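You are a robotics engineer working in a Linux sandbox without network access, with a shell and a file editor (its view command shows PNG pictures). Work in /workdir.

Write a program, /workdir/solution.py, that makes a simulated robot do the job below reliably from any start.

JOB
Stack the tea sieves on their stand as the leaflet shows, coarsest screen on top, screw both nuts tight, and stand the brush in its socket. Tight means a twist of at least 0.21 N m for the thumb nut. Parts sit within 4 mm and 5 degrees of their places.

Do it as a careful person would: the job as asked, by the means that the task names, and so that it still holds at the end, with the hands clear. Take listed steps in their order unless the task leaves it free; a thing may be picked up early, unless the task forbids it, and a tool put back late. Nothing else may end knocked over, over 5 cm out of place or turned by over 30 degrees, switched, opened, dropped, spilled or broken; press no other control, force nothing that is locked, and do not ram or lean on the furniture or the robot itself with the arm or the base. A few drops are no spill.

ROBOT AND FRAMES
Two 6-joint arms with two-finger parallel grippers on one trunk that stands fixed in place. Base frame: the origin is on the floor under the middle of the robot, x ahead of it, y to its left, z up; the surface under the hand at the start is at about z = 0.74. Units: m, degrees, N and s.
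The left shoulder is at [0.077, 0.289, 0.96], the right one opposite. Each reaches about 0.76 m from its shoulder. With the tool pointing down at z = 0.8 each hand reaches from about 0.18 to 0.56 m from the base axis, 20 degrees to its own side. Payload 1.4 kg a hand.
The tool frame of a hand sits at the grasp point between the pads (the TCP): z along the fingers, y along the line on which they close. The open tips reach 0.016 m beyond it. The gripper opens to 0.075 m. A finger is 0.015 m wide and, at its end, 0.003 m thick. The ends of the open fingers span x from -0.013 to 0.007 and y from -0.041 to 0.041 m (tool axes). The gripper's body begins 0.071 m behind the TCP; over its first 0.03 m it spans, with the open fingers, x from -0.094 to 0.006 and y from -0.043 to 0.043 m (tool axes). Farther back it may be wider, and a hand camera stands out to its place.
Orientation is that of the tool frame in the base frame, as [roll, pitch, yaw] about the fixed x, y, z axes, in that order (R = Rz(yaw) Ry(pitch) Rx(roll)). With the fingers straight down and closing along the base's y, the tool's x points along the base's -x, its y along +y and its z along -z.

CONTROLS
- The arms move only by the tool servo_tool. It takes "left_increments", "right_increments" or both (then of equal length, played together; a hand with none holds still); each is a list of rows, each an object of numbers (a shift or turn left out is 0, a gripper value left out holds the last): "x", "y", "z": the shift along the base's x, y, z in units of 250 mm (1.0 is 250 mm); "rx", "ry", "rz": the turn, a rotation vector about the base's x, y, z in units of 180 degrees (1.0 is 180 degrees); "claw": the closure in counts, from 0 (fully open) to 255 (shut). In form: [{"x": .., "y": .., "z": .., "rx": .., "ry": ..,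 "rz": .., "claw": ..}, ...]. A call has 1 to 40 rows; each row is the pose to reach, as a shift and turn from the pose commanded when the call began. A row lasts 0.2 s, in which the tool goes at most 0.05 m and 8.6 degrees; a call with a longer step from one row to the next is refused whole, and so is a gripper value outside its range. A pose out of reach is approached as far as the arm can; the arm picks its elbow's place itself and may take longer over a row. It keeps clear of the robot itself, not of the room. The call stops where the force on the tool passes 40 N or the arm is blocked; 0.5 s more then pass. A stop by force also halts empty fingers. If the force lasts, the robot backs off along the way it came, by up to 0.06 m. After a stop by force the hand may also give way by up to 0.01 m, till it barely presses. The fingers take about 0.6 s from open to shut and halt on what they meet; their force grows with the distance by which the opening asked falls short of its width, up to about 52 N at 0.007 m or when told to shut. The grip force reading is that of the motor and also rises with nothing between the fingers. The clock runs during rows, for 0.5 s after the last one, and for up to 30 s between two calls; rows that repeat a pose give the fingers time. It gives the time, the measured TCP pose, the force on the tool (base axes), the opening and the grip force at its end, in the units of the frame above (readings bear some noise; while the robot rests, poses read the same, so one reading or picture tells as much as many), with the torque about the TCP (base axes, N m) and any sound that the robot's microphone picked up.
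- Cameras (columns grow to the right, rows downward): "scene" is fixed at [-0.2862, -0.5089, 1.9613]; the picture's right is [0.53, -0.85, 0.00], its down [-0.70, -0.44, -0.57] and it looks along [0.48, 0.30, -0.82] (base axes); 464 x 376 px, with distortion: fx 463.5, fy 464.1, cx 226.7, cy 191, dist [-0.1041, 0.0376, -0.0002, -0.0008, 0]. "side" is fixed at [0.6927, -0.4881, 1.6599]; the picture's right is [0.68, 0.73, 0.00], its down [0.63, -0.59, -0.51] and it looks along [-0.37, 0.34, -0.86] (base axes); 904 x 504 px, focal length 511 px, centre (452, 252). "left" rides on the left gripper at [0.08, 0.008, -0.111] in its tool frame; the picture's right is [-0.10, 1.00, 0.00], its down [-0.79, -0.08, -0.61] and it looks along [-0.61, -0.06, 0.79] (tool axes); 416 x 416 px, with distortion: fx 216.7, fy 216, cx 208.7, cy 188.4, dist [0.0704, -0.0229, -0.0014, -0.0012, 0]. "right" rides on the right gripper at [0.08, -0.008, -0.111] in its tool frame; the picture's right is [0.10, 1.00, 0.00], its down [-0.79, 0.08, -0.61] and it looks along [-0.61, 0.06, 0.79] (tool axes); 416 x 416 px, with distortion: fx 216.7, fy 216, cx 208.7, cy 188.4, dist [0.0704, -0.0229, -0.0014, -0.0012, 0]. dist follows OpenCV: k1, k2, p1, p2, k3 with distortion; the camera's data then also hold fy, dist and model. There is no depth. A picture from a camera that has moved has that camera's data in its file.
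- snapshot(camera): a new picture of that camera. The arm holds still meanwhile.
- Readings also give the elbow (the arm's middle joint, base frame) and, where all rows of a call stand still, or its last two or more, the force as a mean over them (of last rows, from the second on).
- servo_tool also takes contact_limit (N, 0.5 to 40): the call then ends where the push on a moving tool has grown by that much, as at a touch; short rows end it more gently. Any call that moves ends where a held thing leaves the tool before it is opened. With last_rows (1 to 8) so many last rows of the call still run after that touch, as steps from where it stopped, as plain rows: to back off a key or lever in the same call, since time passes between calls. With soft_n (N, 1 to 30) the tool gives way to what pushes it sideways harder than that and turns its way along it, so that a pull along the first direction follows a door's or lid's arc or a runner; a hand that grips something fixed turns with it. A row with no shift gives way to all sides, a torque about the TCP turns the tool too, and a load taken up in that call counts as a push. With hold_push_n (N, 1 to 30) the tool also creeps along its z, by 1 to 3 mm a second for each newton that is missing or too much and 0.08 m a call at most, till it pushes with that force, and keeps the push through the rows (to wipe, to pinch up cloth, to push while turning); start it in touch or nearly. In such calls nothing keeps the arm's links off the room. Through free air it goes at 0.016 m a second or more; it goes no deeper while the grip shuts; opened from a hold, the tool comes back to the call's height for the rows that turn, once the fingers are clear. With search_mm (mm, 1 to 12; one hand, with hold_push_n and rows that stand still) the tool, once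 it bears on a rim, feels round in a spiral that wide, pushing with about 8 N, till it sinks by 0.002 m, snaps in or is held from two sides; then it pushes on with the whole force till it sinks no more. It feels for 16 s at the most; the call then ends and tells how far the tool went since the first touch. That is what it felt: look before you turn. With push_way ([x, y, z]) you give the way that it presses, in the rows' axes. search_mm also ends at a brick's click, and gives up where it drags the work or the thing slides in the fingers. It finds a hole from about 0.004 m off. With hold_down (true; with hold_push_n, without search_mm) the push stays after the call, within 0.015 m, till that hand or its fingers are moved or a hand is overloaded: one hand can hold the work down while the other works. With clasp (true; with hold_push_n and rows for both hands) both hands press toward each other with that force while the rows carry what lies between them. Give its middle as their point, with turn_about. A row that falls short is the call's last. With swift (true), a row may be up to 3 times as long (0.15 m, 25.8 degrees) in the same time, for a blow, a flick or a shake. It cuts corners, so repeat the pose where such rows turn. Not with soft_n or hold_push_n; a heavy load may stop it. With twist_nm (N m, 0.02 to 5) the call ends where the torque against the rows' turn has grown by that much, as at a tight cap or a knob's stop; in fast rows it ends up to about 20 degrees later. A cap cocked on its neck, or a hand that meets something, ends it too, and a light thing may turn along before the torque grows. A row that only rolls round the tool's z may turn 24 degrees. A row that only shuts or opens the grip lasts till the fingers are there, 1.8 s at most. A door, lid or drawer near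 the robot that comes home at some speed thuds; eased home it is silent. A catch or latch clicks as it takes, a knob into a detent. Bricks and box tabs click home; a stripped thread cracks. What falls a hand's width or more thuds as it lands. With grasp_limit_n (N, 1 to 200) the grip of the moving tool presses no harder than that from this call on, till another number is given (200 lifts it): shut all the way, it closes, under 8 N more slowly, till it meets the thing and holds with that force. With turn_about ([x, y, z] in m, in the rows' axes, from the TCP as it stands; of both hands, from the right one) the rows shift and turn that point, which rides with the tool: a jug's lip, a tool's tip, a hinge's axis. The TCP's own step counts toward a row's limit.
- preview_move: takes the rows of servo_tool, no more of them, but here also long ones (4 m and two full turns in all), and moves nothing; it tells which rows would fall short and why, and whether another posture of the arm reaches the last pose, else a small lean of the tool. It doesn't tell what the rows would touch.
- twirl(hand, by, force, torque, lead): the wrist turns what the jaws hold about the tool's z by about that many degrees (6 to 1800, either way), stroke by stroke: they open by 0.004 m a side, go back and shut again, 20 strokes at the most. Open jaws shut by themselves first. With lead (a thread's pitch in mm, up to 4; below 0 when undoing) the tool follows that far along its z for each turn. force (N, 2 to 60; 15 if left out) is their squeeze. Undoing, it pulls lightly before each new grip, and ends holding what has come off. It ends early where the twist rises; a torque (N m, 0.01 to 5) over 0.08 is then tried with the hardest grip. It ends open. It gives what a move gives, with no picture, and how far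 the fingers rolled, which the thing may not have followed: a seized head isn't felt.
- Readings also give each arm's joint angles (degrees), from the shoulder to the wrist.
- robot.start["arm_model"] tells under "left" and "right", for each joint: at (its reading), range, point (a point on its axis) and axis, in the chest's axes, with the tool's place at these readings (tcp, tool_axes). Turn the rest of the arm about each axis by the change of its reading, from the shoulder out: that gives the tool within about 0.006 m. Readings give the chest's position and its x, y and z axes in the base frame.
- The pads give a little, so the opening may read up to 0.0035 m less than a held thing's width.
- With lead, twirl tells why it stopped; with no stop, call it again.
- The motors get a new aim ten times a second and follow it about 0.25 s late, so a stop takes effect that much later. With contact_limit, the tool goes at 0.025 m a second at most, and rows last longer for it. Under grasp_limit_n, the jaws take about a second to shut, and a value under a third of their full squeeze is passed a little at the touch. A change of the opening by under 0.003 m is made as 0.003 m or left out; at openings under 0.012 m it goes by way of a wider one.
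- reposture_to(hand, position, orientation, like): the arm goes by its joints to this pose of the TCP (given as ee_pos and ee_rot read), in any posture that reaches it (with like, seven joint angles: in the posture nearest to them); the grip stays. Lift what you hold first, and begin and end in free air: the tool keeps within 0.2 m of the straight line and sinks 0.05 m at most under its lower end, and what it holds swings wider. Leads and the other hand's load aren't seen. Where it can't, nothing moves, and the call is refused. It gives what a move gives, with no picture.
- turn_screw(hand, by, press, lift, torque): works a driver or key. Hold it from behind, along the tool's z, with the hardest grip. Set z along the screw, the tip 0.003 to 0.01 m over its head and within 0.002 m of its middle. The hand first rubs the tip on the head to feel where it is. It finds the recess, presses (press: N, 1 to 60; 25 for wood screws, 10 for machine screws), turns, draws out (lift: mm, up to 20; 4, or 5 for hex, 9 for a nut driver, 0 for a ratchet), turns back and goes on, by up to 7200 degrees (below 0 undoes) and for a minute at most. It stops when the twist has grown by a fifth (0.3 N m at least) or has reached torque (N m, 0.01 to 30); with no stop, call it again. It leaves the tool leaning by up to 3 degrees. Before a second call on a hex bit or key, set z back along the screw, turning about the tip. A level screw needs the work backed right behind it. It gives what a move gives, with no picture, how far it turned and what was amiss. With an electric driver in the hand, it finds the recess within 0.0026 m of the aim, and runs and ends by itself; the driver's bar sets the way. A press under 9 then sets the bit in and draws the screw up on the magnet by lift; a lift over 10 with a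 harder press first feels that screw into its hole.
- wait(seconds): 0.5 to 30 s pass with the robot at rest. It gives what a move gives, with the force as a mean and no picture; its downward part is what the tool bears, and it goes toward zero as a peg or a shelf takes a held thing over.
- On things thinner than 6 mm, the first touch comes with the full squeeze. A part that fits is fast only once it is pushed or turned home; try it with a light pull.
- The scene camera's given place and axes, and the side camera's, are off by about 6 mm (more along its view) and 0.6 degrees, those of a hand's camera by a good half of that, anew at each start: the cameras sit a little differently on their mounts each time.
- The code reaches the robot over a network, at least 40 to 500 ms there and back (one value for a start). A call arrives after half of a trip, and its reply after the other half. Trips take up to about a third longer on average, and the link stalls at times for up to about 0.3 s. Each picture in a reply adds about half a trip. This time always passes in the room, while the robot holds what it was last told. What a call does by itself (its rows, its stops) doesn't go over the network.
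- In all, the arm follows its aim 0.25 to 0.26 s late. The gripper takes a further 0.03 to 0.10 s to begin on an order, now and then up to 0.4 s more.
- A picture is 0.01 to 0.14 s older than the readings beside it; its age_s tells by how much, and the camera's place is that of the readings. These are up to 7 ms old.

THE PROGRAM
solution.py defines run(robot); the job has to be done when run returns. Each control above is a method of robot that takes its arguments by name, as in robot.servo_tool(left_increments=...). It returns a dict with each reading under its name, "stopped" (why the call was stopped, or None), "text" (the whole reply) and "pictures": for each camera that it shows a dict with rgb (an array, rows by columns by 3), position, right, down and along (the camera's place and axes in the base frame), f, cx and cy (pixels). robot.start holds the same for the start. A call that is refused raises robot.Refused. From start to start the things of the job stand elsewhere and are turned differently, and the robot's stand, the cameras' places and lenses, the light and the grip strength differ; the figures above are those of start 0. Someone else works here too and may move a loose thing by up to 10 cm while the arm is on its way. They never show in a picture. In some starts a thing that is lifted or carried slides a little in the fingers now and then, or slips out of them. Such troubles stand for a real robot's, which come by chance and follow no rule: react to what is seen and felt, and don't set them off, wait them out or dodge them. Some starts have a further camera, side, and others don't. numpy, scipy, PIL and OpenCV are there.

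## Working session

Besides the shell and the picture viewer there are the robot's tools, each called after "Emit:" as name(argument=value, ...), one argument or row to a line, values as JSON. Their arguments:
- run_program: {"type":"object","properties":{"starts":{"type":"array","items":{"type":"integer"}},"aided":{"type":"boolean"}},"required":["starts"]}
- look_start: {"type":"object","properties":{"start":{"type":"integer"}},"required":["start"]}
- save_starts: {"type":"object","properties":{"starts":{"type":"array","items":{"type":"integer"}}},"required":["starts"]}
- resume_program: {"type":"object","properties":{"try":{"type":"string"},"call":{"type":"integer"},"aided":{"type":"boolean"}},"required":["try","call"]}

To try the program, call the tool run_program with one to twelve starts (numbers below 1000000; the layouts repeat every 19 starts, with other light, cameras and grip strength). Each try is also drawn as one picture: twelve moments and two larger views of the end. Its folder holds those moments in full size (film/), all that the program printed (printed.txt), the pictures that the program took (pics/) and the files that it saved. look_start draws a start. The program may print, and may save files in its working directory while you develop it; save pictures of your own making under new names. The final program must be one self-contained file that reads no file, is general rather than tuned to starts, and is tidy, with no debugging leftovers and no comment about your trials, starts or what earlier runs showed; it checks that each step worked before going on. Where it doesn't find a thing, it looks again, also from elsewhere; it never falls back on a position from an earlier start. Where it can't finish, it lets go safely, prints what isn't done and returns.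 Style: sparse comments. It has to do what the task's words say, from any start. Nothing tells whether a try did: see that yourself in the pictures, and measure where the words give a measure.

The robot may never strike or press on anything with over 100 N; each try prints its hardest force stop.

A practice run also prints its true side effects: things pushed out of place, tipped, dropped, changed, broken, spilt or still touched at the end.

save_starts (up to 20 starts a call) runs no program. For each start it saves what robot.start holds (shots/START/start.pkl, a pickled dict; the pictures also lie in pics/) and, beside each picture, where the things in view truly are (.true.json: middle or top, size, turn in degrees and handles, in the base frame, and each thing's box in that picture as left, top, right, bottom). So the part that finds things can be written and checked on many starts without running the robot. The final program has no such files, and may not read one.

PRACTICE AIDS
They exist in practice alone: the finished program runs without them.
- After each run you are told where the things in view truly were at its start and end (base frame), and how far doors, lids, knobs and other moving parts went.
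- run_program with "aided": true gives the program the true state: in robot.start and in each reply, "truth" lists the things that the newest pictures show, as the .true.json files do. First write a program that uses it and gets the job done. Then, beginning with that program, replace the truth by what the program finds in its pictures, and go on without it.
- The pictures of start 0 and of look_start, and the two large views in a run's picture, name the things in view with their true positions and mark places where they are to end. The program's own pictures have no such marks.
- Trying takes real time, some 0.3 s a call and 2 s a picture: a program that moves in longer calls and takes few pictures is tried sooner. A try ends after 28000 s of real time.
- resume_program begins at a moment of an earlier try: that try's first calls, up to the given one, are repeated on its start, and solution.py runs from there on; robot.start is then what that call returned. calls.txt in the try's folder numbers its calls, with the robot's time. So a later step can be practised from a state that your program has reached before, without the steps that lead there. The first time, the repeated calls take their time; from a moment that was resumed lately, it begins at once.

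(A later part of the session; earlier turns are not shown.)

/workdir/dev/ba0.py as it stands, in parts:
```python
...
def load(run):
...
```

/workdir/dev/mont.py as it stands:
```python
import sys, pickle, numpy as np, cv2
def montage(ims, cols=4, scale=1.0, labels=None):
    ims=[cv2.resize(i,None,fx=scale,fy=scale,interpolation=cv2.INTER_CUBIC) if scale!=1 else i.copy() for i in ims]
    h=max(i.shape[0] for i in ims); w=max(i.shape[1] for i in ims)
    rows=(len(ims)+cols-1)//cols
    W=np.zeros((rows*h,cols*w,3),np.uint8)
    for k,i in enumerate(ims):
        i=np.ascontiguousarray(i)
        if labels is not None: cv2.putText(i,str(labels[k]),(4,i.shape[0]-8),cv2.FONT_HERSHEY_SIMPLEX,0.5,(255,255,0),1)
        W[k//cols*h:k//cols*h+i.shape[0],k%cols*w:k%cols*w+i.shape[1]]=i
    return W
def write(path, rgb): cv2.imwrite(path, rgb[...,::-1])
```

```bash
cd /workdir; head -12 runs/007_start12/printed.txt; V=1 N=12 OMP_NUM_THREADS=1 python dev/rp.py 007_start12 14 60 | grep '@'; python - <<'EOF'
import pickle
L,_=pickle.load(open('runs/007_start12/log.pkl','rb'))
for k,(n,kw,r) in enumerate(L[:62]):
    if n=='servo_tool' and k>14: print(k,r['left_ee_pos'],r['left_ee_rot'],r['left_ft_force'],r['stopped'],[(a,b) for a,b in r.items() if a not in L[1][2]], [(t['centre'],t['tilt']) for t in r['truth'] if 'bar' in t['name']])
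EOF
```

```text
mark 22
bar 3.75 left [-0.036  0.     0.012 22.   ]
  at grasp [-0.4  0.7 -1.4] True
  held 0.0376 28.8 True 0.8 [-2.   1.2  0.8] 1.3
  place az 270 1.46
   over [-1.1  2.1 41.6] tilt 0.4 q 0.29 0.78 [-2.3, 0.5, -1.6] ([0.461, 0.048, 0.934], -92.0, 1)
   near [-0.9  0.4 24.1] tilt 0.3 q 0.4 0.85 [0.2, 0.2, -2.1] ([0.459, 0.048, 0.916], -92.0, 0)
   down [ 0.6  2.5 22.7] tilt 2.2 q 0.34 0.77 [2.1, -1.1, 10.0] ([0.461, 0.047, 0.915], -92.0, 2)
   left [2.8 6.5 7. ] tilt 2.5 q 0.09 0.83 [-7.7, 2.8, -3.0] ([0.476, 0.111, 0.775], -90.0, 91)
mark 50
nut 3.97 left [-0.005  0.     0.02  22.   ]
  at grasp [ -0.5   0.3 -29.4] False
 @ 14 stand:0.85/0.30/3/201 ring:1.00/0.57/0/49 ring:1.00/0.51/0/123 bar:0.93/0.51/1/71 nut:1.00/0.56/0/27 nut:1.00/0.54/0/27 brush in holder:1.00/0.38/0/22
 @ 16 stand:0.71/0.27/3/164 fine screen:0.94/0.63/0/66 coarse screen:1.00/0.71/1/56 lid:1.00/0.69/1/59 bar:1.00/0.50/1/32 nut:1.00/0.48/0/17 nut:0.92/0.49/0/24 brush in holder:0.94/0.40/0/27
 @ 18 pan:0.89/0.40/0/43 ring:0.95/0.43/0/101 ring:0.89/0.47/1/123 bar:0.85/0.45/1/90 nut:0.96/0.49/0/24 nut:0.96/0.51/0/24
 @ 20 fine screen:0.98/0.64/1/66 medium screen:1.00/0.68/0/46 coarse screen:1.00/0.73/0/61 lid:1.00/0.67/1/61 brush in holder:1.00/0.39/0/26
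 @ 24 stand:0.89/0.33/2/214 coarse screen:0.93/0.49/1/67 bar:0.85/0.37/2/184 nut:0.97/0.50/0/31 nut:1.00/0.54/6/45
 @ 28 stand:0.81/0.33/1/189 coarse screen:0.88/0.47/1/68 bar:0.83/0.34/0/200 nut:0.96/0.48/1/26 nut:1.00/0.51/3/50
 @ 34 stand:0.83/0.32/3/235 medium screen:1.00/0.59/1/12 coarse screen:0.90/0.42/0/21 bar:0.80/0.28/5/157 nut:0.95/0.52/0/39 nut:1.00/0.53/0/47
 @ 37 stand:0.78/0.33/0/83 coarse screen:0.90/0.53/1/48 bar:0.29/0.16/0/155! nut:1.00/0.50/1/27 brush in holder:0.85/0.27/0/28
 @ 42 stand:0.85/0.31/0/98 coarse screen:0.89/0.54/1/44 bar:0.40/0.18/0/155! nut:1.00/0.51/1/27 brush in holder:0.79/0.25/1/30
 @ 47 stand:0.77/0.36/1/123 coarse screen:0.98/0.53/0/47 bar:0.34/0.17/1/155! nut:1.00/0.51/0/24 brush in holder:0.81/0.26/0/30
 @ 50 stand:0.83/0.40/2/119 medium screen:1.00/0.73/0/12 bar:0.09/0.06/9/164! nut:0.96/0.52/0/24 brush in holder:0.82/0.29/0/28
 @ 53 stand:0.70/0.24/2/188 fine screen:0.93/0.50/2/28 coarse screen:0.71/0.44/2/65 nut:0.00/0.01/0/43! nut:0.00/0.00/0/44! brush in holder:0.02/0.01/0/47!
 @ 58 stand:0.16/0.03/1/184! fine screen:0.00/0.00/0/23! coarse screen:0.00/-0.00/0/65! nut:0.00/-0.00/0/45! nut:0.00/-0.00/0/45! brush in holder:0.00/-0.00/0/48!
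15 [0.2225, 0.1078, 0.9722] [-176.4, -7.5, 160.8] [-1.4, 1.1, -1.8] None [("right joints allow a turn about the tool's z of", [100.0, -150.0])] [([0.31, 0.04, 0.761], 0)]
17 [0.2599, 0.3271, 1.0006] [-179.0, 5.9, 170.8] [0.4, 1.1, 0.4] None [] [([0.31, 0.04, 0.761], 0)]
19 [0.2599, 0.3271, 1.0007] [-179.0, 5.9, 170.8] [-0.2, -1.3, -0.4] None [("right joints allow a turn about the tool's z of", [140.0, -110.0])] [([0.31, 0.04, 0.761], 0)]
21 [0.2915, 0.4215, 1.0035] [179.7, 13.3, 170.6] [-1.0, -0.8, -1.9] None [] [([0.31, 0.04, 0.761], 0)]
22 [0.2915, 0.4215, 1.0035] [179.7, 13.3, 170.6] [-1.6, -1.2, -0.8] None [("right joints allow a turn about the tool's z of", [160.0, -80.0])] [([0.31, 0.04, 0.761], 0)]
23 [0.3054, 0.067, 0.8162] [179.0, 26.1, 90.8] [-1.6, 1.5, 1.2] None [] [([0.31, 0.04, 0.761], 0)]
25 [0.3077, 0.0634, 0.7964] [178.6, 26.4, 90.4] [1.4, 0.7, 1.0] None [] [([0.31, 0.04, 0.761], 0)]
26 [0.3051, 0.0645, 0.7919] [179.1, 26.3, 90.4] [0.4, -0.5, 0.9] None [] [([0.31, 0.04, 0.761], 0)]
27 [0.305, 0.0641, 0.7921] [179.3, 26.6, 90.3] [-1.1, 0.4, 1.2] None [] [([0.31, 0.04, 0.761], 0)]
29 [0.3058, 0.0618, 0.7772] [179.4, 26.6, 90.8] [2.1, -0.9, 0.4] None [] [([0.31, 0.04, 0.761], 0)]
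30 [0.3058, 0.0623, 0.7767] [179.1, 26.7, 90.3] [-2.9, 1.7, 1.1] None [] [([0.31, 0.04, 0.761], 0)]
31 [0.306, 0.063, 0.7768] [179.1, 26.7, 90.3] [-0.7, 0.7, 2.4] None [] [([0.31, 0.04, 0.761], 0)]
32 [0.308, 0.0626, 0.7768] [178.6, 26.9, 90.0] [-1.0, 1.7, 2.1] None [('left_mean force', [-0.9, 0.66, 1.53]), ('right_mean force', [-0.78, 0.83, -0.82])] [([0.312, 0.039, 0.761], 0)]
33 [0.3067, 0.0655, 0.8136] [179.2, 26.3, 90.4] [3.4, -4.0, -2.0] None [] [([0.31, 0.041, 0.797], 1)]
35 [0.4157, 0.1, 0.9491] [178.1, 25.4, 89.8] [-3.2, 0.8, -1.1] None [] [([0.415, 0.071, 0.934], 1)]
36 [0.4608, 0.0761, 0.9492] [176.9, 25.9, 89.4] [-2.3, 0.5, -1.6] None [] [([0.461, 0.048, 0.934], 1)]
38 [0.4603, 0.0762, 0.9348] [177.1, 25.8, 89.5] [-0.2, -0.7, 0.2] None [] [([0.46, 0.048, 0.919], 1)]
39 [0.4589, 0.0751, 0.9305] [177.4, 26.1, 89.3] [-2.8, 1.0, 0.6] None [] [([0.459, 0.048, 0.915], 0)]
40 [0.4601, 0.076, 0.9316] [177.2, 26.3, 89.4] [0.2, 0.4, -0.6] None [] [([0.459, 0.047, 0.916], 0)]
41 [0.4596, 0.0762, 0.9319] [177.3, 25.9, 89.4] [0.2, 0.2, -2.1] None [] [([0.459, 0.048, 0.916], 0)]
43 [0.4597, 0.0751, 0.935] [176.9, 26.2, 89.7] [-1.2, 1.1, -1.5] None [] [([0.46, 0.047, 0.919], 0)]
44 [0.4594, 0.0756, 0.9347] [177.1, 26.2, 89.5] [-1.7, 0.5, -0.8] None [] [([0.459, 0.048, 0.919], 0)]
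45 [0.4596, 0.0756, 0.9346] [177.1, 26.3, 89.5] [0.0, 0.0, -0.6] None [] [([0.459, 0.047, 0.919], 0)]
46 [0.4605, 0.075, 0.929] [174.9, 27.2, 88.6] [2.1, -1.1, 10.0] None [] [([0.461, 0.047, 0.915], 2)]
48 [0.4655, 0.073, 0.913] [174.3, 27.1, 88.4] [0.7, 0.2, 1.7] None [('left_mean force', [1.41, 0.22, 3.47]), ('right_mean force', [-0.37, 0.57, -0.35])] [([0.478, 0.045, 0.9], 125)]
49 [0.4669, 0.0743, 0.9644] [174.3, 27.0, 88.4] [-7.7, 2.8, -3.0] None [] [([0.476, 0.111, 0.775], 91)]
51 [0.4693, 0.074, 0.9657] [-176.0, 25.3, 164.7] [-5.8, 4.2, -2.1] None [] [([0.476, 0.111, 0.775], 91)]
52 [0.2395, 0.0284, 0.8131] [-174.4, 23.2, 165.2] [0.1, 2.4, 1.5] None [] [([0.476, 0.111, 0.775], 91)]
54 [0.2394, 0.0284, 0.8002] [-174.3, 23.2, 165.2] [0.5, -0.6, -0.4] None [('left hand out of reach, approached as far as the arm can', "row 3 (row 3: the arm would meet the robot's body; short by 0.011 m and 0.0 degrees)")] [([0.476, 0.111, 0.775], 91)]
55 [0.2394, 0.0284, 0.8002] [-174.3, 23.2, 165.2] [0.7, -0.8, 0.3] None [('left hand out of reach, approached as far as the arm can', "row 1 (row 1: the arm would meet the robot's body; short by 0.006 m and 0.0 degrees)")] [([0.476, 0.111, 0.775], 91)]
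56 [0.2394, 0.0284, 0.8002] [-174.3, 23.2, 165.2] [0.5, 0.4, 0.7] None [('left hand out of reach, approached as far as the arm can', "row 1 (row 1: the arm would meet the robot's body; short by 0.006 m and 0.0 degrees)")] [([0.476, 0.111, 0.775], 91)]
57 [0.2394, 0.0284, 0.8001] [-174.3, 23.2, 165.2] [-0.2, 0.7, 0.4] None [('left hand out of reach, approached as far as the arm can', "row 1 (row 1: the arm would meet the robot's body; short by 0.005 m and 0.0 degrees)")] [([0.476, 0.111, 0.775], 91)]
59 [0.2393, 0.0285, 0.8001] [-174.4, 23.2, 165.2] [0.2, 0.1, 0.4] None [('left hand out of reach, approached as far as the arm can', "row 1 (row 1: the arm would meet the robot's body; short by 0.006 m and 0.0 degrees)")] [([0.476, 0.111, 0.775], 91)]
60 [0.2393, 0.0285, 0.8001] [-174.4, 23.2, 165.2] [0.8, 0.7, 1.0] None [('left hand out of reach, approached as far as the arm can', "row 1 (row 1: the arm would meet the robot's body; short by 0.01 m and 0.0 degrees)")] [([0.476, 0.111, 0.775], 91)]
61 [0.2393, 0.0285, 0.8] [-174.4, 23.2, 165.2] [-0.2, 0.4, 0.2] None [('left hand out of reach, approached as far as the arm can', "row 1 (row 1: the arm would meet the robot's body; short by 0.01 m and 0.0 degrees)")] [([0.476, 0.111, 0.775], 91)]
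```

View /workdir/tmp/a.png

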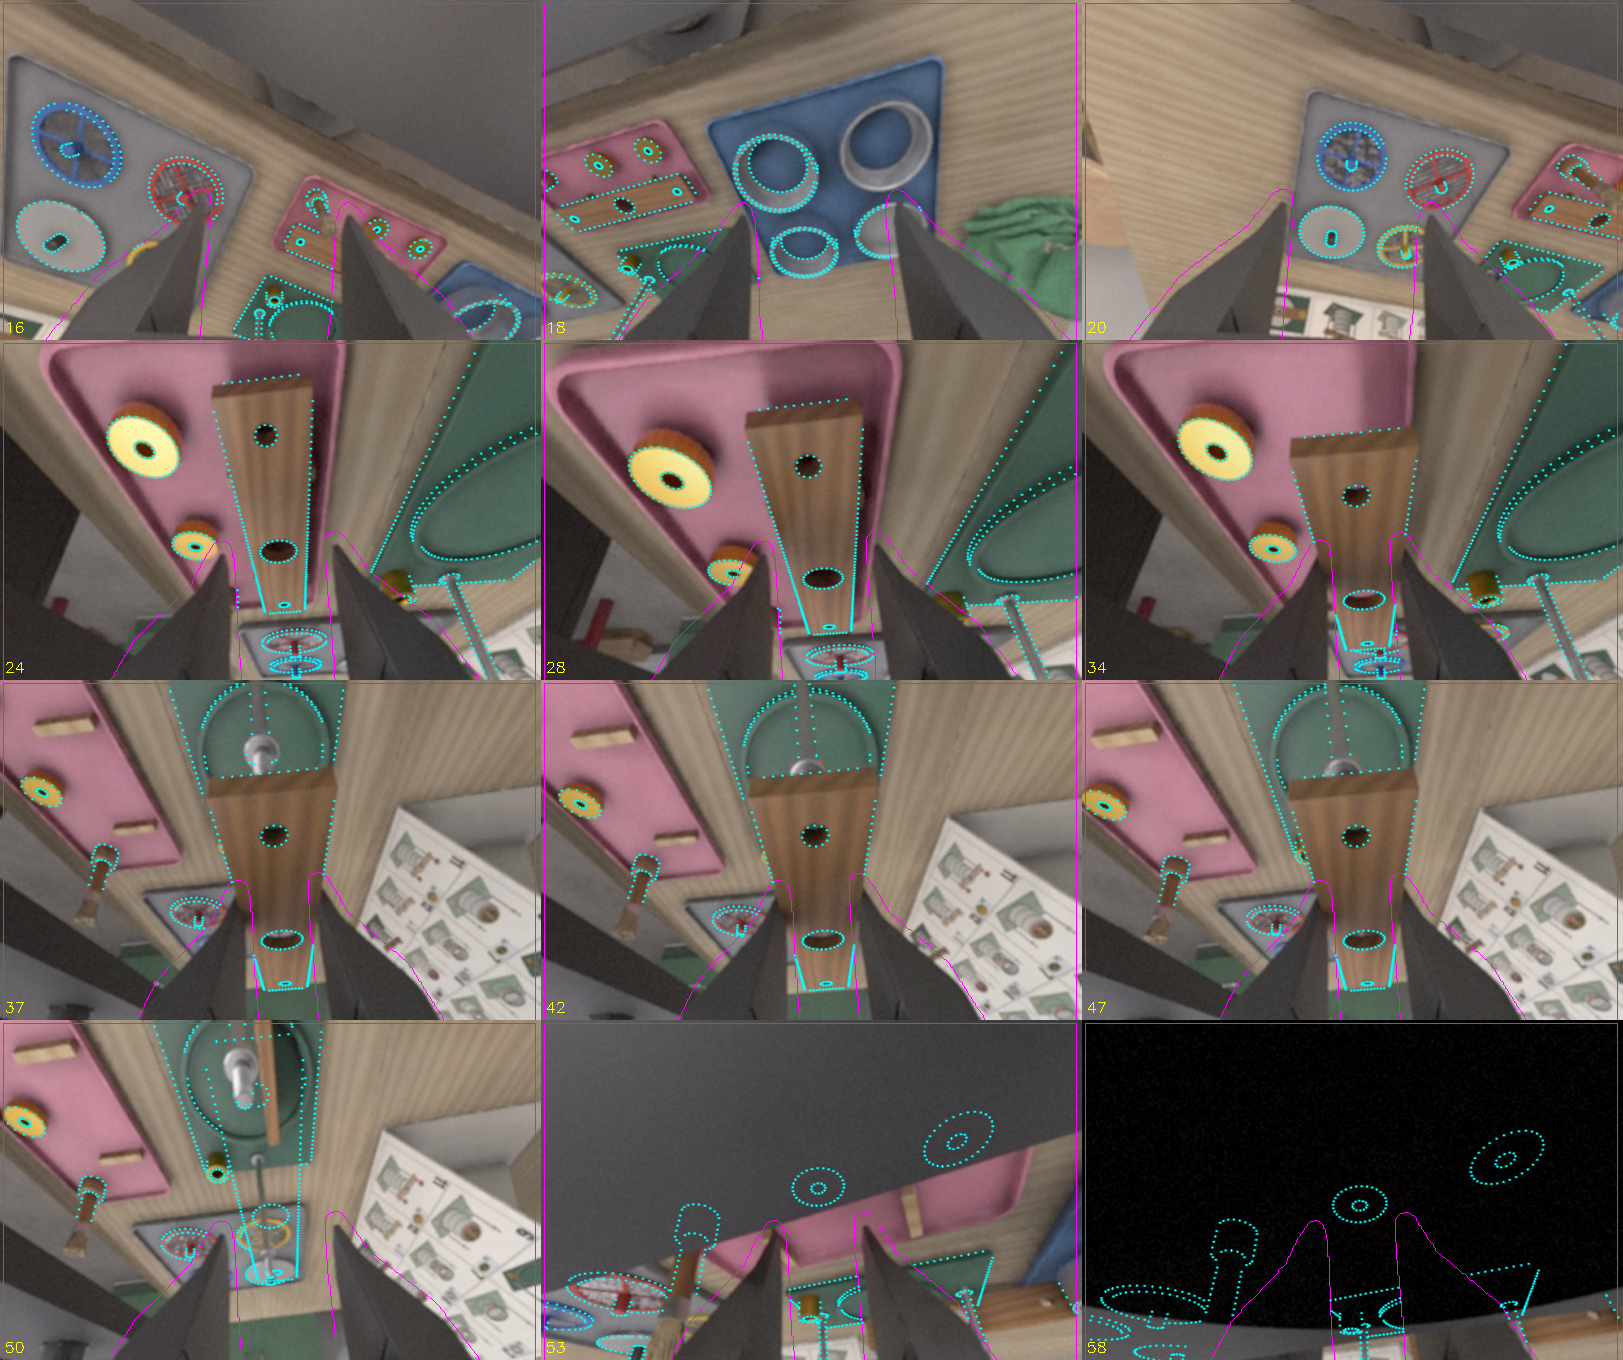

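```bash
cd /workdir; ls; ls src dev runs; wc -l src/*.py dev/*.py
```

```text
build.sh
dev
pics
runs
shots
solution.py
src
start0
tmp
dev:
ba0.py
ba1.py
ba2.py
devrun.py
e1.py
e2.py
e2a.py
e2b.py
e5.py
explore_base.py
fing.py
g0.py
g1.py
lib.py
m1.py
mont.py
rp.py
t1.py
t2.py
t2b.py
t3.py
t4.py
t5.py
t6.py
t7.py
t_kin.py
vis0.py

runs:
002_start1
003_start1
004_start0
004_start16
004_start17
004_start2
004_start3
004_start5
004_start8
004_start9
005_start0
006_start0
007_start0
007_start12

src:
a_geom.py
b_shapes.py
c_vision.py
d_world.py
e_plan.py
f_hand.py
   148 src/a_geom.py
   197 src/b_shapes.py
   170 src/c_vision.py
   294 src/d_world.py
   120 src/e_plan.py
    80 src/f_hand.py
    80 dev/ba0.py
    80 dev/ba1.py
    40 dev/ba2.py
    34 dev/devrun.py
    19 dev/e1.py
    28 dev/e2.py
     7 dev/e2a.py
    21 dev/e2b.py
    31 dev/e5.py
    36 dev/explore_base.py
    53 dev/fing.py
   187 dev/g0.py
    28 dev/g1.py
    17 dev/lib.py
    18 dev/m1.py
    12 dev/mont.py
    40 dev/rp.py
    22 dev/t1.py
    18 dev/t2.py
     8 dev/t2b.py
    20 dev/t3.py
    12 dev/t4.py
    18 dev/t5.py
     8 dev/t6.py
    18 dev/t7.py
    13 dev/t_kin.py
    78 dev/vis0.py
  1955 total
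```

```bash
cd /workdir; cat src/a_geom.py src/b_shapes.py
```

```text
"""Stacks the tea sieves on their stand, clamps them and stands the brush in its socket."""
import itertools

import cv2
import numpy as np
from scipy.sparse.csgraph import dijkstra
from scipy.spatial.transform import Rotation

HANDS = ("left", "right")
SIDE = {"left": 1, "right": -1}
TABLE = 0.74
UP = np.array([0.0, 0.0, 1.0])


# ---------------------------------------------------------------- geometry

def turn(axis, angle):
    """Rotation matrices about a coordinate axis; the angle (radians) may be an array."""
    c, s = np.cos(angle), np.sin(angle)
    i, j = (axis + 1) % 3, (axis + 2) % 3
    R = np.zeros(np.shape(angle) + (3, 3))
    R[..., axis, axis] = 1
    R[..., i, i], R[..., i, j], R[..., j, i], R[..., j, j] = c, -s, s, c
    return R


def rigid(p=(0, 0, 0), R=np.eye(3)):
    p = np.asarray(p, float)
    T = np.zeros(np.broadcast_shapes(p.shape[:-1], R.shape[:-2]) + (4, 4))
    T[..., :3, :3], T[..., :3, 3], T[..., 3, 3] = R, p, 1
    return T


def inverse(T):
    R = np.swapaxes(T[..., :3, :3], -1, -2)
    return rigid(-(R @ T[..., :3, 3:])[..., 0], R)


def apply(T, points):
    return np.asarray(points) @ T[:3, :3].T + T[:3, 3]


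def twist(v):
    v = np.array(v, float)
    return rigid(v[..., :3], Rotation.from_rotvec(v[..., 3:]).as_matrix())


def untwist(T):
    return np.concatenate([T[..., :3, 3], rotvec(T)], -1)


def adjoint(T):
    R = T[:3, :3]
    return np.block([[R, np.cross(T[:3, 3], R.T).T], [np.zeros((3, 3)), R]])


def spread(mm, degrees):
    """Covariance of a twist, from its deviations along and about each axis."""
    return np.diag(np.r_[np.broadcast_to(mm, 3) / 1000, np.radians(np.broadcast_to(degrees, 3))] ** 2 + 1e-14)


def rotvec(R):
    return Rotation.from_matrix(R[..., :3, :3]).as_rotvec()


def shifted(T, d):
    return rigid(d) @ T


def raised(T, dz):
    return shifted(T, UP * dz)


def turned_about(T, point, R):
    return rigid(point, R) @ shifted(T, -np.asarray(point))


def yaw_of(T):
    return np.arctan2(T[1, 0], T[0, 0])


def tilt_of(T):
    return np.degrees(np.arccos(np.clip(T[2, 2], -1, 1)))


def wrap(angle):
    return (angle + np.pi) % (2 * np.pi) - np.pi


def unit(v):
    return v / (np.linalg.norm(v, axis=-1, keepdims=True) + 1e-12)


def pointing(azimuth, tilt, lean=0.0):
    """Tool axes: fingers down, tipped ahead by tilt and sideways by lean, facing azimuth (degrees)."""
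    return turn(2, np.radians(azimuth)) @ turn(0, np.radians(lean)) @ turn(1, np.pi - np.radians(tilt))


def between(A, B, step=0.01, angle=4.0):
    """Poses on the straight way from A to B, without A."""
    d, r = B[:3, 3] - A[:3, 3], rotvec(B @ inverse(A))
    n = int(max(1, np.ceil(np.linalg.norm(d) / step), np.ceil(np.degrees(np.linalg.norm(r)) / angle)))
    u = np.arange(1, n + 1)[:, None] / n
    return rigid(A[:3, 3] + u * d, Rotation.from_rotvec(u * r).as_matrix() @ A[:3, :3])


# ---------------------------------------------------------------- arm kinematics

SHOULDER, UPPER_ARM, FOREARM, ELBOW_BEND, WRIST = 0.02, 0.264, 0.2523, np.radians(13.76), 0.074
WRIST_TO_TCP = np.array([0.044, 0.0, 0.166])
JOINT_LOW = np.radians([-140, -88, 13.76, -88, -88, -118])
JOINT_HIGH = np.radians([140, 118, 175, 88, 88, 118])


def arm_base(hand):
    return np.array([0.06, 0.3 * SIDE[hand], 0.96])


def forward(hand, q):
    """Tool poses for joint angles q (..., 6), signed alike for both arms."""
    a2, a3, a4 = q[..., 1], q[..., 1] + q[..., 2] - ELBOW_BEND, q[..., 1] + q[..., 2] + q[..., 3]
    r = SHOULDER + UPPER_ARM * np.sin(a2) + FOREARM * np.sin(a3) + WRIST * np.sin(a4)
    z = UPPER_ARM * np.cos(a2) + FOREARM * np.cos(a3) + WRIST * np.cos(a4)
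    R = turn(2, q[..., 0]) @ turn(1, a4) @ turn(0, q[..., 4]) @ turn(2, q[..., 5])
    wrist = np.stack([r * np.cos(q[..., 0]), r * np.sin(q[..., 0]), z], -1)
    return rigid(arm_base(hand) + wrist + R @ WRIST_TO_TCP, R)


def joints(hand, T):
    """Joint angles for tool poses; the elbow comes out beyond straight where a pose is too far."""
    w = T[..., :3, 3] - T[..., :3, :3] @ WRIST_TO_TCP - arm_base(hand)
    q1 = np.arctan2(w[..., 1], w[..., 0])
    R = turn(2, -q1) @ T[..., :3, :3]
    a4 = np.arctan2(R[..., 0, 2], R[..., 2, 2]) % (2 * np.pi)
    q5 = -np.arcsin(np.clip(R[..., 1, 2], -1, 1))
    q6 = np.arctan2(R[..., 1, 0], R[..., 1, 1])
    r = np.hypot(w[..., 0], w[..., 1]) - SHOULDER - WRIST * np.sin(a4)
    z = w[..., 2] - WRIST * np.cos(a4)
    c = (r * r + z * z - UPPER_ARM ** 2 - FOREARM ** 2) / (2 * UPPER_ARM * FOREARM)
    bend = np.arccos(np.clip(c, -1, 1)) - np.maximum(c - 1, 0)
    q2 = np.arctan2(r, z) - np.arctan2(FOREARM * np.sin(bend), UPPER_ARM + FOREARM * np.cos(bend))
    q3 = bend + ELBOW_BEND
    return np.stack([q1, q2, q3, a4 - q2 - q3, q5, q6], -1)


def read_pose(reply, hand):
    R = Rotation.from_euler("xyz", reply[hand + "_ee_rot"], degrees=True).as_matrix()
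    return rigid(reply[hand + "_ee_pos"], R)


# ---------------------------------------------------------------- shapes
# A part's origin is the middle of its underside. An edge's colour is its Lab step from outside to inside.

LIGHT, DARK, ANY = (1, 0, 0), (-1, 0, 0), (0, 0, 0)
GREEN, WOOD, BROWN = (0, -1, -0.5), (0, -0.5, 1), (-0.4, 0.1, 1)
NEAR, FAR = 1, -1
STUDS = np.array([[0.08, 0.0], [-0.08, 0.0]])
SOCKET = np.array([0.078, -0.0465])


class Circle:
    def __init__(self, z, r, colour, facing=0, at=(0, 0)):
        self.centre, self.r, self.colour, self.facing = np.array([*at, z]), r, colour, facing

    def marks(self, eye, spacing):
        """Points on the edge, with the ways along it and out of it."""
        a = np.linspace(0, 2 * np.pi, max(12, int(2 * np.pi * self.r / spacing)), endpoint=False)
        out = np.stack([np.cos(a), np.sin(a), 0 * a], -1)
        return self.centre + self.r * out, np.cross(UP, out), out


class Flanks:
    facing = 0

    def __init__(self, low, high, r, colour, at=(0, 0)):
        self.low, self.high, self.r, self.colour, self.at = low, high, r, colour, np.array([*at, 0])

    def marks(self, eye, spacing):
        d = eye - self.at
        away = np.hypot(d[0], d[1])
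        n = max(3, int((self.high - self.low) / spacing * away / np.hypot(away, d[2] - self.high)))
        a = np.arctan2(d[1], d[0]) + np.repeat([1, -1], n) * np.arccos(min(self.r / away, 1))
        out = np.stack([np.cos(a), np.sin(a), 0 * a], -1)
        z = np.tile(self.low + (np.arange(n) + 0.5) / n * (self.high - self.low), 2)
        return self.at + self.r * out + z[:, None] * UP, np.tile(UP, (2 * n, 1)), out


class Line:
    def __init__(self, a, b, out, colour, facing=0):
        self.a, self.b, self.out, self.colour, self.facing = np.array(a), np.array(b), out, colour, facing

    def marks(self, eye, spacing):
        n = max(2, int(np.linalg.norm(self.b - self.a) / spacing))
        u = (np.arange(n)[:, None] + 0.5) / n
        return self.a + u * (self.b - self.a), np.tile(unit(self.b - self.a), (n, 1)), np.tile(self.out, (n, 1))


def rectangle(a, b, z, colour, facing=0, corner=0.003):
    return [edge for s in (1, -1) for edge in (
        Line((s * a, corner - b, z), (s * a, b - corner, z), (s, 0, 0), colour, facing),
        Line((corner - a, s * b, z), (a - corner, s * b, z), (0, s, 0), colour, facing))]


class Tube:
    def __init__(self, low, high, outer, inner=-1.0, at=(0, 0)):
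        self.low, self.high, self.outer, self.inner, self.at = low, high, outer, inner, np.array(at)

    def distance(self, p):
        r = np.hypot(p[..., 0] - self.at[0], p[..., 1] - self.at[1])
        return beyond(np.maximum(r - self.outer, self.inner - r),
                      np.maximum(p[..., 2] - self.high, self.low - p[..., 2]))

    def balls(self):
        if self.outer < 0.012:
            return np.array([(*self.at, z, self.outer) for z in np.arange(self.low + self.outer, self.high, 0.008)])
        return np.array([(self.outer * np.cos(a), self.outer * np.sin(a), z, 0) for z in (self.low, self.high)
                         for a in np.arange(0, 2 * np.pi, 0.012 / self.outer)])

    def blocks(self, p, way, start, end, pad):
        t = (np.array([[self.low - pad], [self.high + pad]]) - p[:, 2]) / way[:, 2]
        a, b = np.maximum(t.min(0), start), np.minimum(t.max(0), end)
        q, e = p[:, :2] - self.at, way[:, :2]
        nearest = np.clip(-(q * e).sum(1) / (e * e).sum(1), a, b)
        r = np.linalg.norm(q + e * np.stack([nearest, a, b])[..., None], axis=-1)
        return (b > a) & (r[0] < self.outer + pad) & (r[1:].max(0) > self.inner - pad)


class Box:
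    def __init__(self, low, high):
        self.low, self.high = np.array(low), np.array(high)

    def distance(self, p):
        d = np.maximum(p - self.high, self.low - p)
        return beyond(beyond(d[..., 0], d[..., 1]), d[..., 2])

    def balls(self):
        r = (self.high[2] - self.low[2]) / 2
        x, y = (np.linspace(self.low[k] + r, self.high[k] - r, n) for k, n in ((0, 19), (1, 3)))
        return np.array([(a, b, self.low[2] + r, r) for a in x for b in y])

    def blocks(self, p, way, start, end, pad):
        t = np.stack([self.low - pad - p, self.high + pad - p]) / way
        return np.minimum(t.max(0).min(1), end) > np.maximum(t.min(0).max(1), start)


def beyond(a, b):
    return np.hypot(np.maximum(a, 0), np.maximum(b, 0)) + np.minimum(np.maximum(a, b), 0)


class Shape:
    """Edges and solids of a part; rest is its height over the table at first, sure a convincing likeness."""

    def __init__(self, radius, height, edges, solids, faint=(), rest=0.004, sure=0.42, round_=True):
        self.radius, self.height, self.solids = radius, height, solids
        self.edges, self.clear_edges = [*edges, *faint], len(edges)
        self.rest, self.sure, self.round = rest, sure, round_

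    def outline(self, eye, spacing):
        """Marks seen from eye: place, way along (the inside to its left), colour, edge number, whether it must show."""
        parts = []
        for k, edge in enumerate(self.edges):
            p, along, out = edge.marks(eye, spacing)
            to_eye = unit(eye - p)
            keep = (out * to_eye).sum(1) * edge.facing >= 0.05 * abs(edge.facing)
            along = along * np.where((np.cross(out, along) * to_eye).sum(1) < 0, -1, 1)[:, None]
            colour = unit(np.array(edge.colour, float))
            parts.append(np.c_[p, along, np.tile([*colour, k, k < self.clear_edges], (len(p), 1))][keep])
        return np.concatenate(parts)

    def hides(self, eye, p, pad):
        length = np.linalg.norm(eye - p, axis=1)
        way = (eye - p) / length[:, None] + 1e-9
        start = 0.003 if pad <= 0 else 0.002 + pad
        return np.any([np.zeros(len(p), bool)] + [s.blocks(p, way, start, length, pad) for s in self.solids], 0)


def rim(z):
    return [Circle(z - 0.0008, 0.051, LIGHT, NEAR), Circle(z - 0.0002, 0.0506, LIGHT, FAR),
            Circle(z - 0.0002, 0.0474, ANY, NEAR), Circle(z - 0.0008, 0.047, DARK, FAR)]


def screen(colour):
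    return Shape(0.0452, 0.024,
                 [Circle(0.0055, 0.0452, colour, FAR), Circle(0.003, 0.0452, colour, NEAR),
                  Circle(0.0055, 0.0385, -np.array(colour), NEAR), Circle(0.024, 0.0063, colour, FAR),
                  Flanks(0.008, 0.023, 0.0063, colour)],
                 [Tube(0, 0.005, 0.0452), Tube(0, 0.024, 0.0063)])


SHAPES = {
    "stand": Shape(
        0.119, 0.17,
        rectangle(0.1, 0.065, 0.0093, GREEN, FAR) + rectangle(0.0995, 0.0645, 0.004, GREEN, NEAR)
        + [Circle(0.0143, 0.0527, DARK, FAR), Flanks(0.012, 0.032, 0.0118, (0, 1, 1), SOCKET),
           Circle(0.0343, 0.0118, (0.5, 1, 1), FAR, SOCKET), Circle(0.0343, 0.0075, DARK, 0, SOCKET)]
        + [edge for at in STUDS for edge in (
            Circle(0.015, 0.0074, (1, 1, 0), 0, at), Flanks(0.02, 0.075, 0.0039, ANY, at),
            Flanks(0.075, 0.138, 0.0039, ANY, at), Circle(0.147, 0.0068, ANY, FAR, at),
            Flanks(0.152, 0.168, 0.0038, ANY, at), Circle(0.17, 0.003, ANY, FAR, at))],
        [Box((-0.1, -0.065, 0), (0.1, 0.065, 0.009)), Tube(0, 0.0343, 0.0118, 0.0075, SOCKET)]
        + [solid for at in STUDS for solid in (Tube(0, 0.17, 0.0039, at=at), Tube(0.143, 0.147, 0.0068, at=at))],
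        [Circle(0.0143, 0.0565, LIGHT, NEAR), Circle(0.01, 0.0565, DARK, NEAR)], rest=0.0, sure=0.28, round_=False),
    "pan": Shape(0.051, 0.03, rim(0.03), [Tube(0, 0.0295, 0.051, 0.047), Tube(0, 0.002, 0.051)],
                 [Flanks(0.003, 0.027, 0.051, ANY)], sure=0.38),
    "ring": Shape(0.051, 0.042, rim(0.042) + [Circle(0.0113, 0.0377, (-1, 0, -1))],
                  [Tube(0.007, 0.0415, 0.051, 0.047), Tube(0, 0.011, 0.046, 0.038)],
                  [Flanks(0.01, 0.039, 0.051, ANY)]),
    "fine screen": screen((0, 0.4, -1)),
    "medium screen": screen((0.3, 0, 1)),
    "coarse screen": screen((0, 1, 0.6)),
    "lid": Shape(0.051, 0.034,
                 [Circle(0.011, 0.051, ANY), Flanks(0.014, 0.032, 0.0076, DARK),
                  Circle(0.0335, 0.0076, DARK, FAR), Circle(0.012, 0.0076, DARK, NEAR)],
                 [Tube(0.007, 0.011, 0.051), Tube(0, 0.011, 0.046), Tube(0.01, 0.0335, 0.0076)], sure=0.5),
    "bar": Shape(0.098, 0.01,
                 rectangle(0.096, 0.019, 0.01, WOOD, FAR) + rectangle(0.096, 0.019, 0.0, WOOD, NEAR)
                 + [Circle(0.01, 0.0122, (-1, 0, -1))] + [Circle(0.01, 0.0046, DARK, 0, at) for at in STUDS],
                 [Box((-0.096, -0.019, 0), (0.096, 0.019, 0.01))], rest=0.016, sure=0.33, round_=False),
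    "nut": Shape(0.0145, 0.016, [Circle(0.016, 0.0145, (0.3, -1, 1)), Circle(0.016, 0.004, DARK)],
                 [Tube(0.006, 0.016, 0.0145), Tube(0, 0.006, 0.009)]),
    "brush": Shape(0.01, 0.101, [Flanks(0.002, 0.03, 0.0068, BROWN), Flanks(0.03, 0.06, 0.0068, BROWN),
                                 Circle(0.0005, 0.0065, BROWN, NEAR), Flanks(0.063, 0.074, 0.0075, ANY)],
                   [Tube(0, 0.075, 0.0068), Tube(0.075, 0.101, 0.0095)]),
    "brush in holder": Shape(
        0.012, 0.101,
        [Flanks(0.028, 0.06, 0.0068, BROWN), Flanks(0.002, 0.019, 0.012, WOOD), Circle(0.02, 0.012, WOOD, FAR),
         Circle(0.0, 0.012, WOOD, NEAR), Circle(0.02, 0.0072, DARK, NEAR)],
        [Tube(0, 0.075, 0.0068), Tube(0.075, 0.101, 0.0095), Tube(0, 0.02, 0.012)], sure=0.36),
}

# A finger in the tool's frame: z, x of its back, thickness.
FINGER = np.array([[0.016, -0.003, 0.003], [0.004, -0.016, 0.005], [-0.016, -0.036, 0.008],
                   [-0.036, -0.058, 0.016], [-0.046, -0.092, 0.021], [-0.07, -0.092, 0.023]])
FINGER_FRONT, OPEN = 0.006, 0.075


def open_fingers():
    z, x = [0.0135, 0.008, 0.0, -0.01, -0.02, -0.03], [-0.0065, -0.0112, -0.0183, -0.0248, -0.0311, -0.0375]
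    back = np.c_[x, np.full(6, OPEN / 2), z]
    z, y = [0.0135, 0.006, -0.004, -0.016, -0.028, -0.04], [0.0009, 0.0027, 0.0044, 0.0067, 0.0118, 0.0168]
    front = np.c_[np.full(6, FINGER_FRONT), OPEN / 2 + np.array(y), z]
    tip = np.array([[0.0027, OPEN / 2 + 0.0005, 0.016], [0.0027, OPEN / 2 + 0.002, 0.016]])
    return Shape(0.06, 0, [Line(a * (1, s, 1), b * (1, s, 1), np.multiply(out, (1, s, 1)), DARK)
                           for line, out in ((back, (-1, -1, 0)), (front, (0, 1, 0)), (tip, (0, 0, 1)))
                           for a, b in zip(line, line[1:]) for s in (1, -1)], [], round_=False)
```

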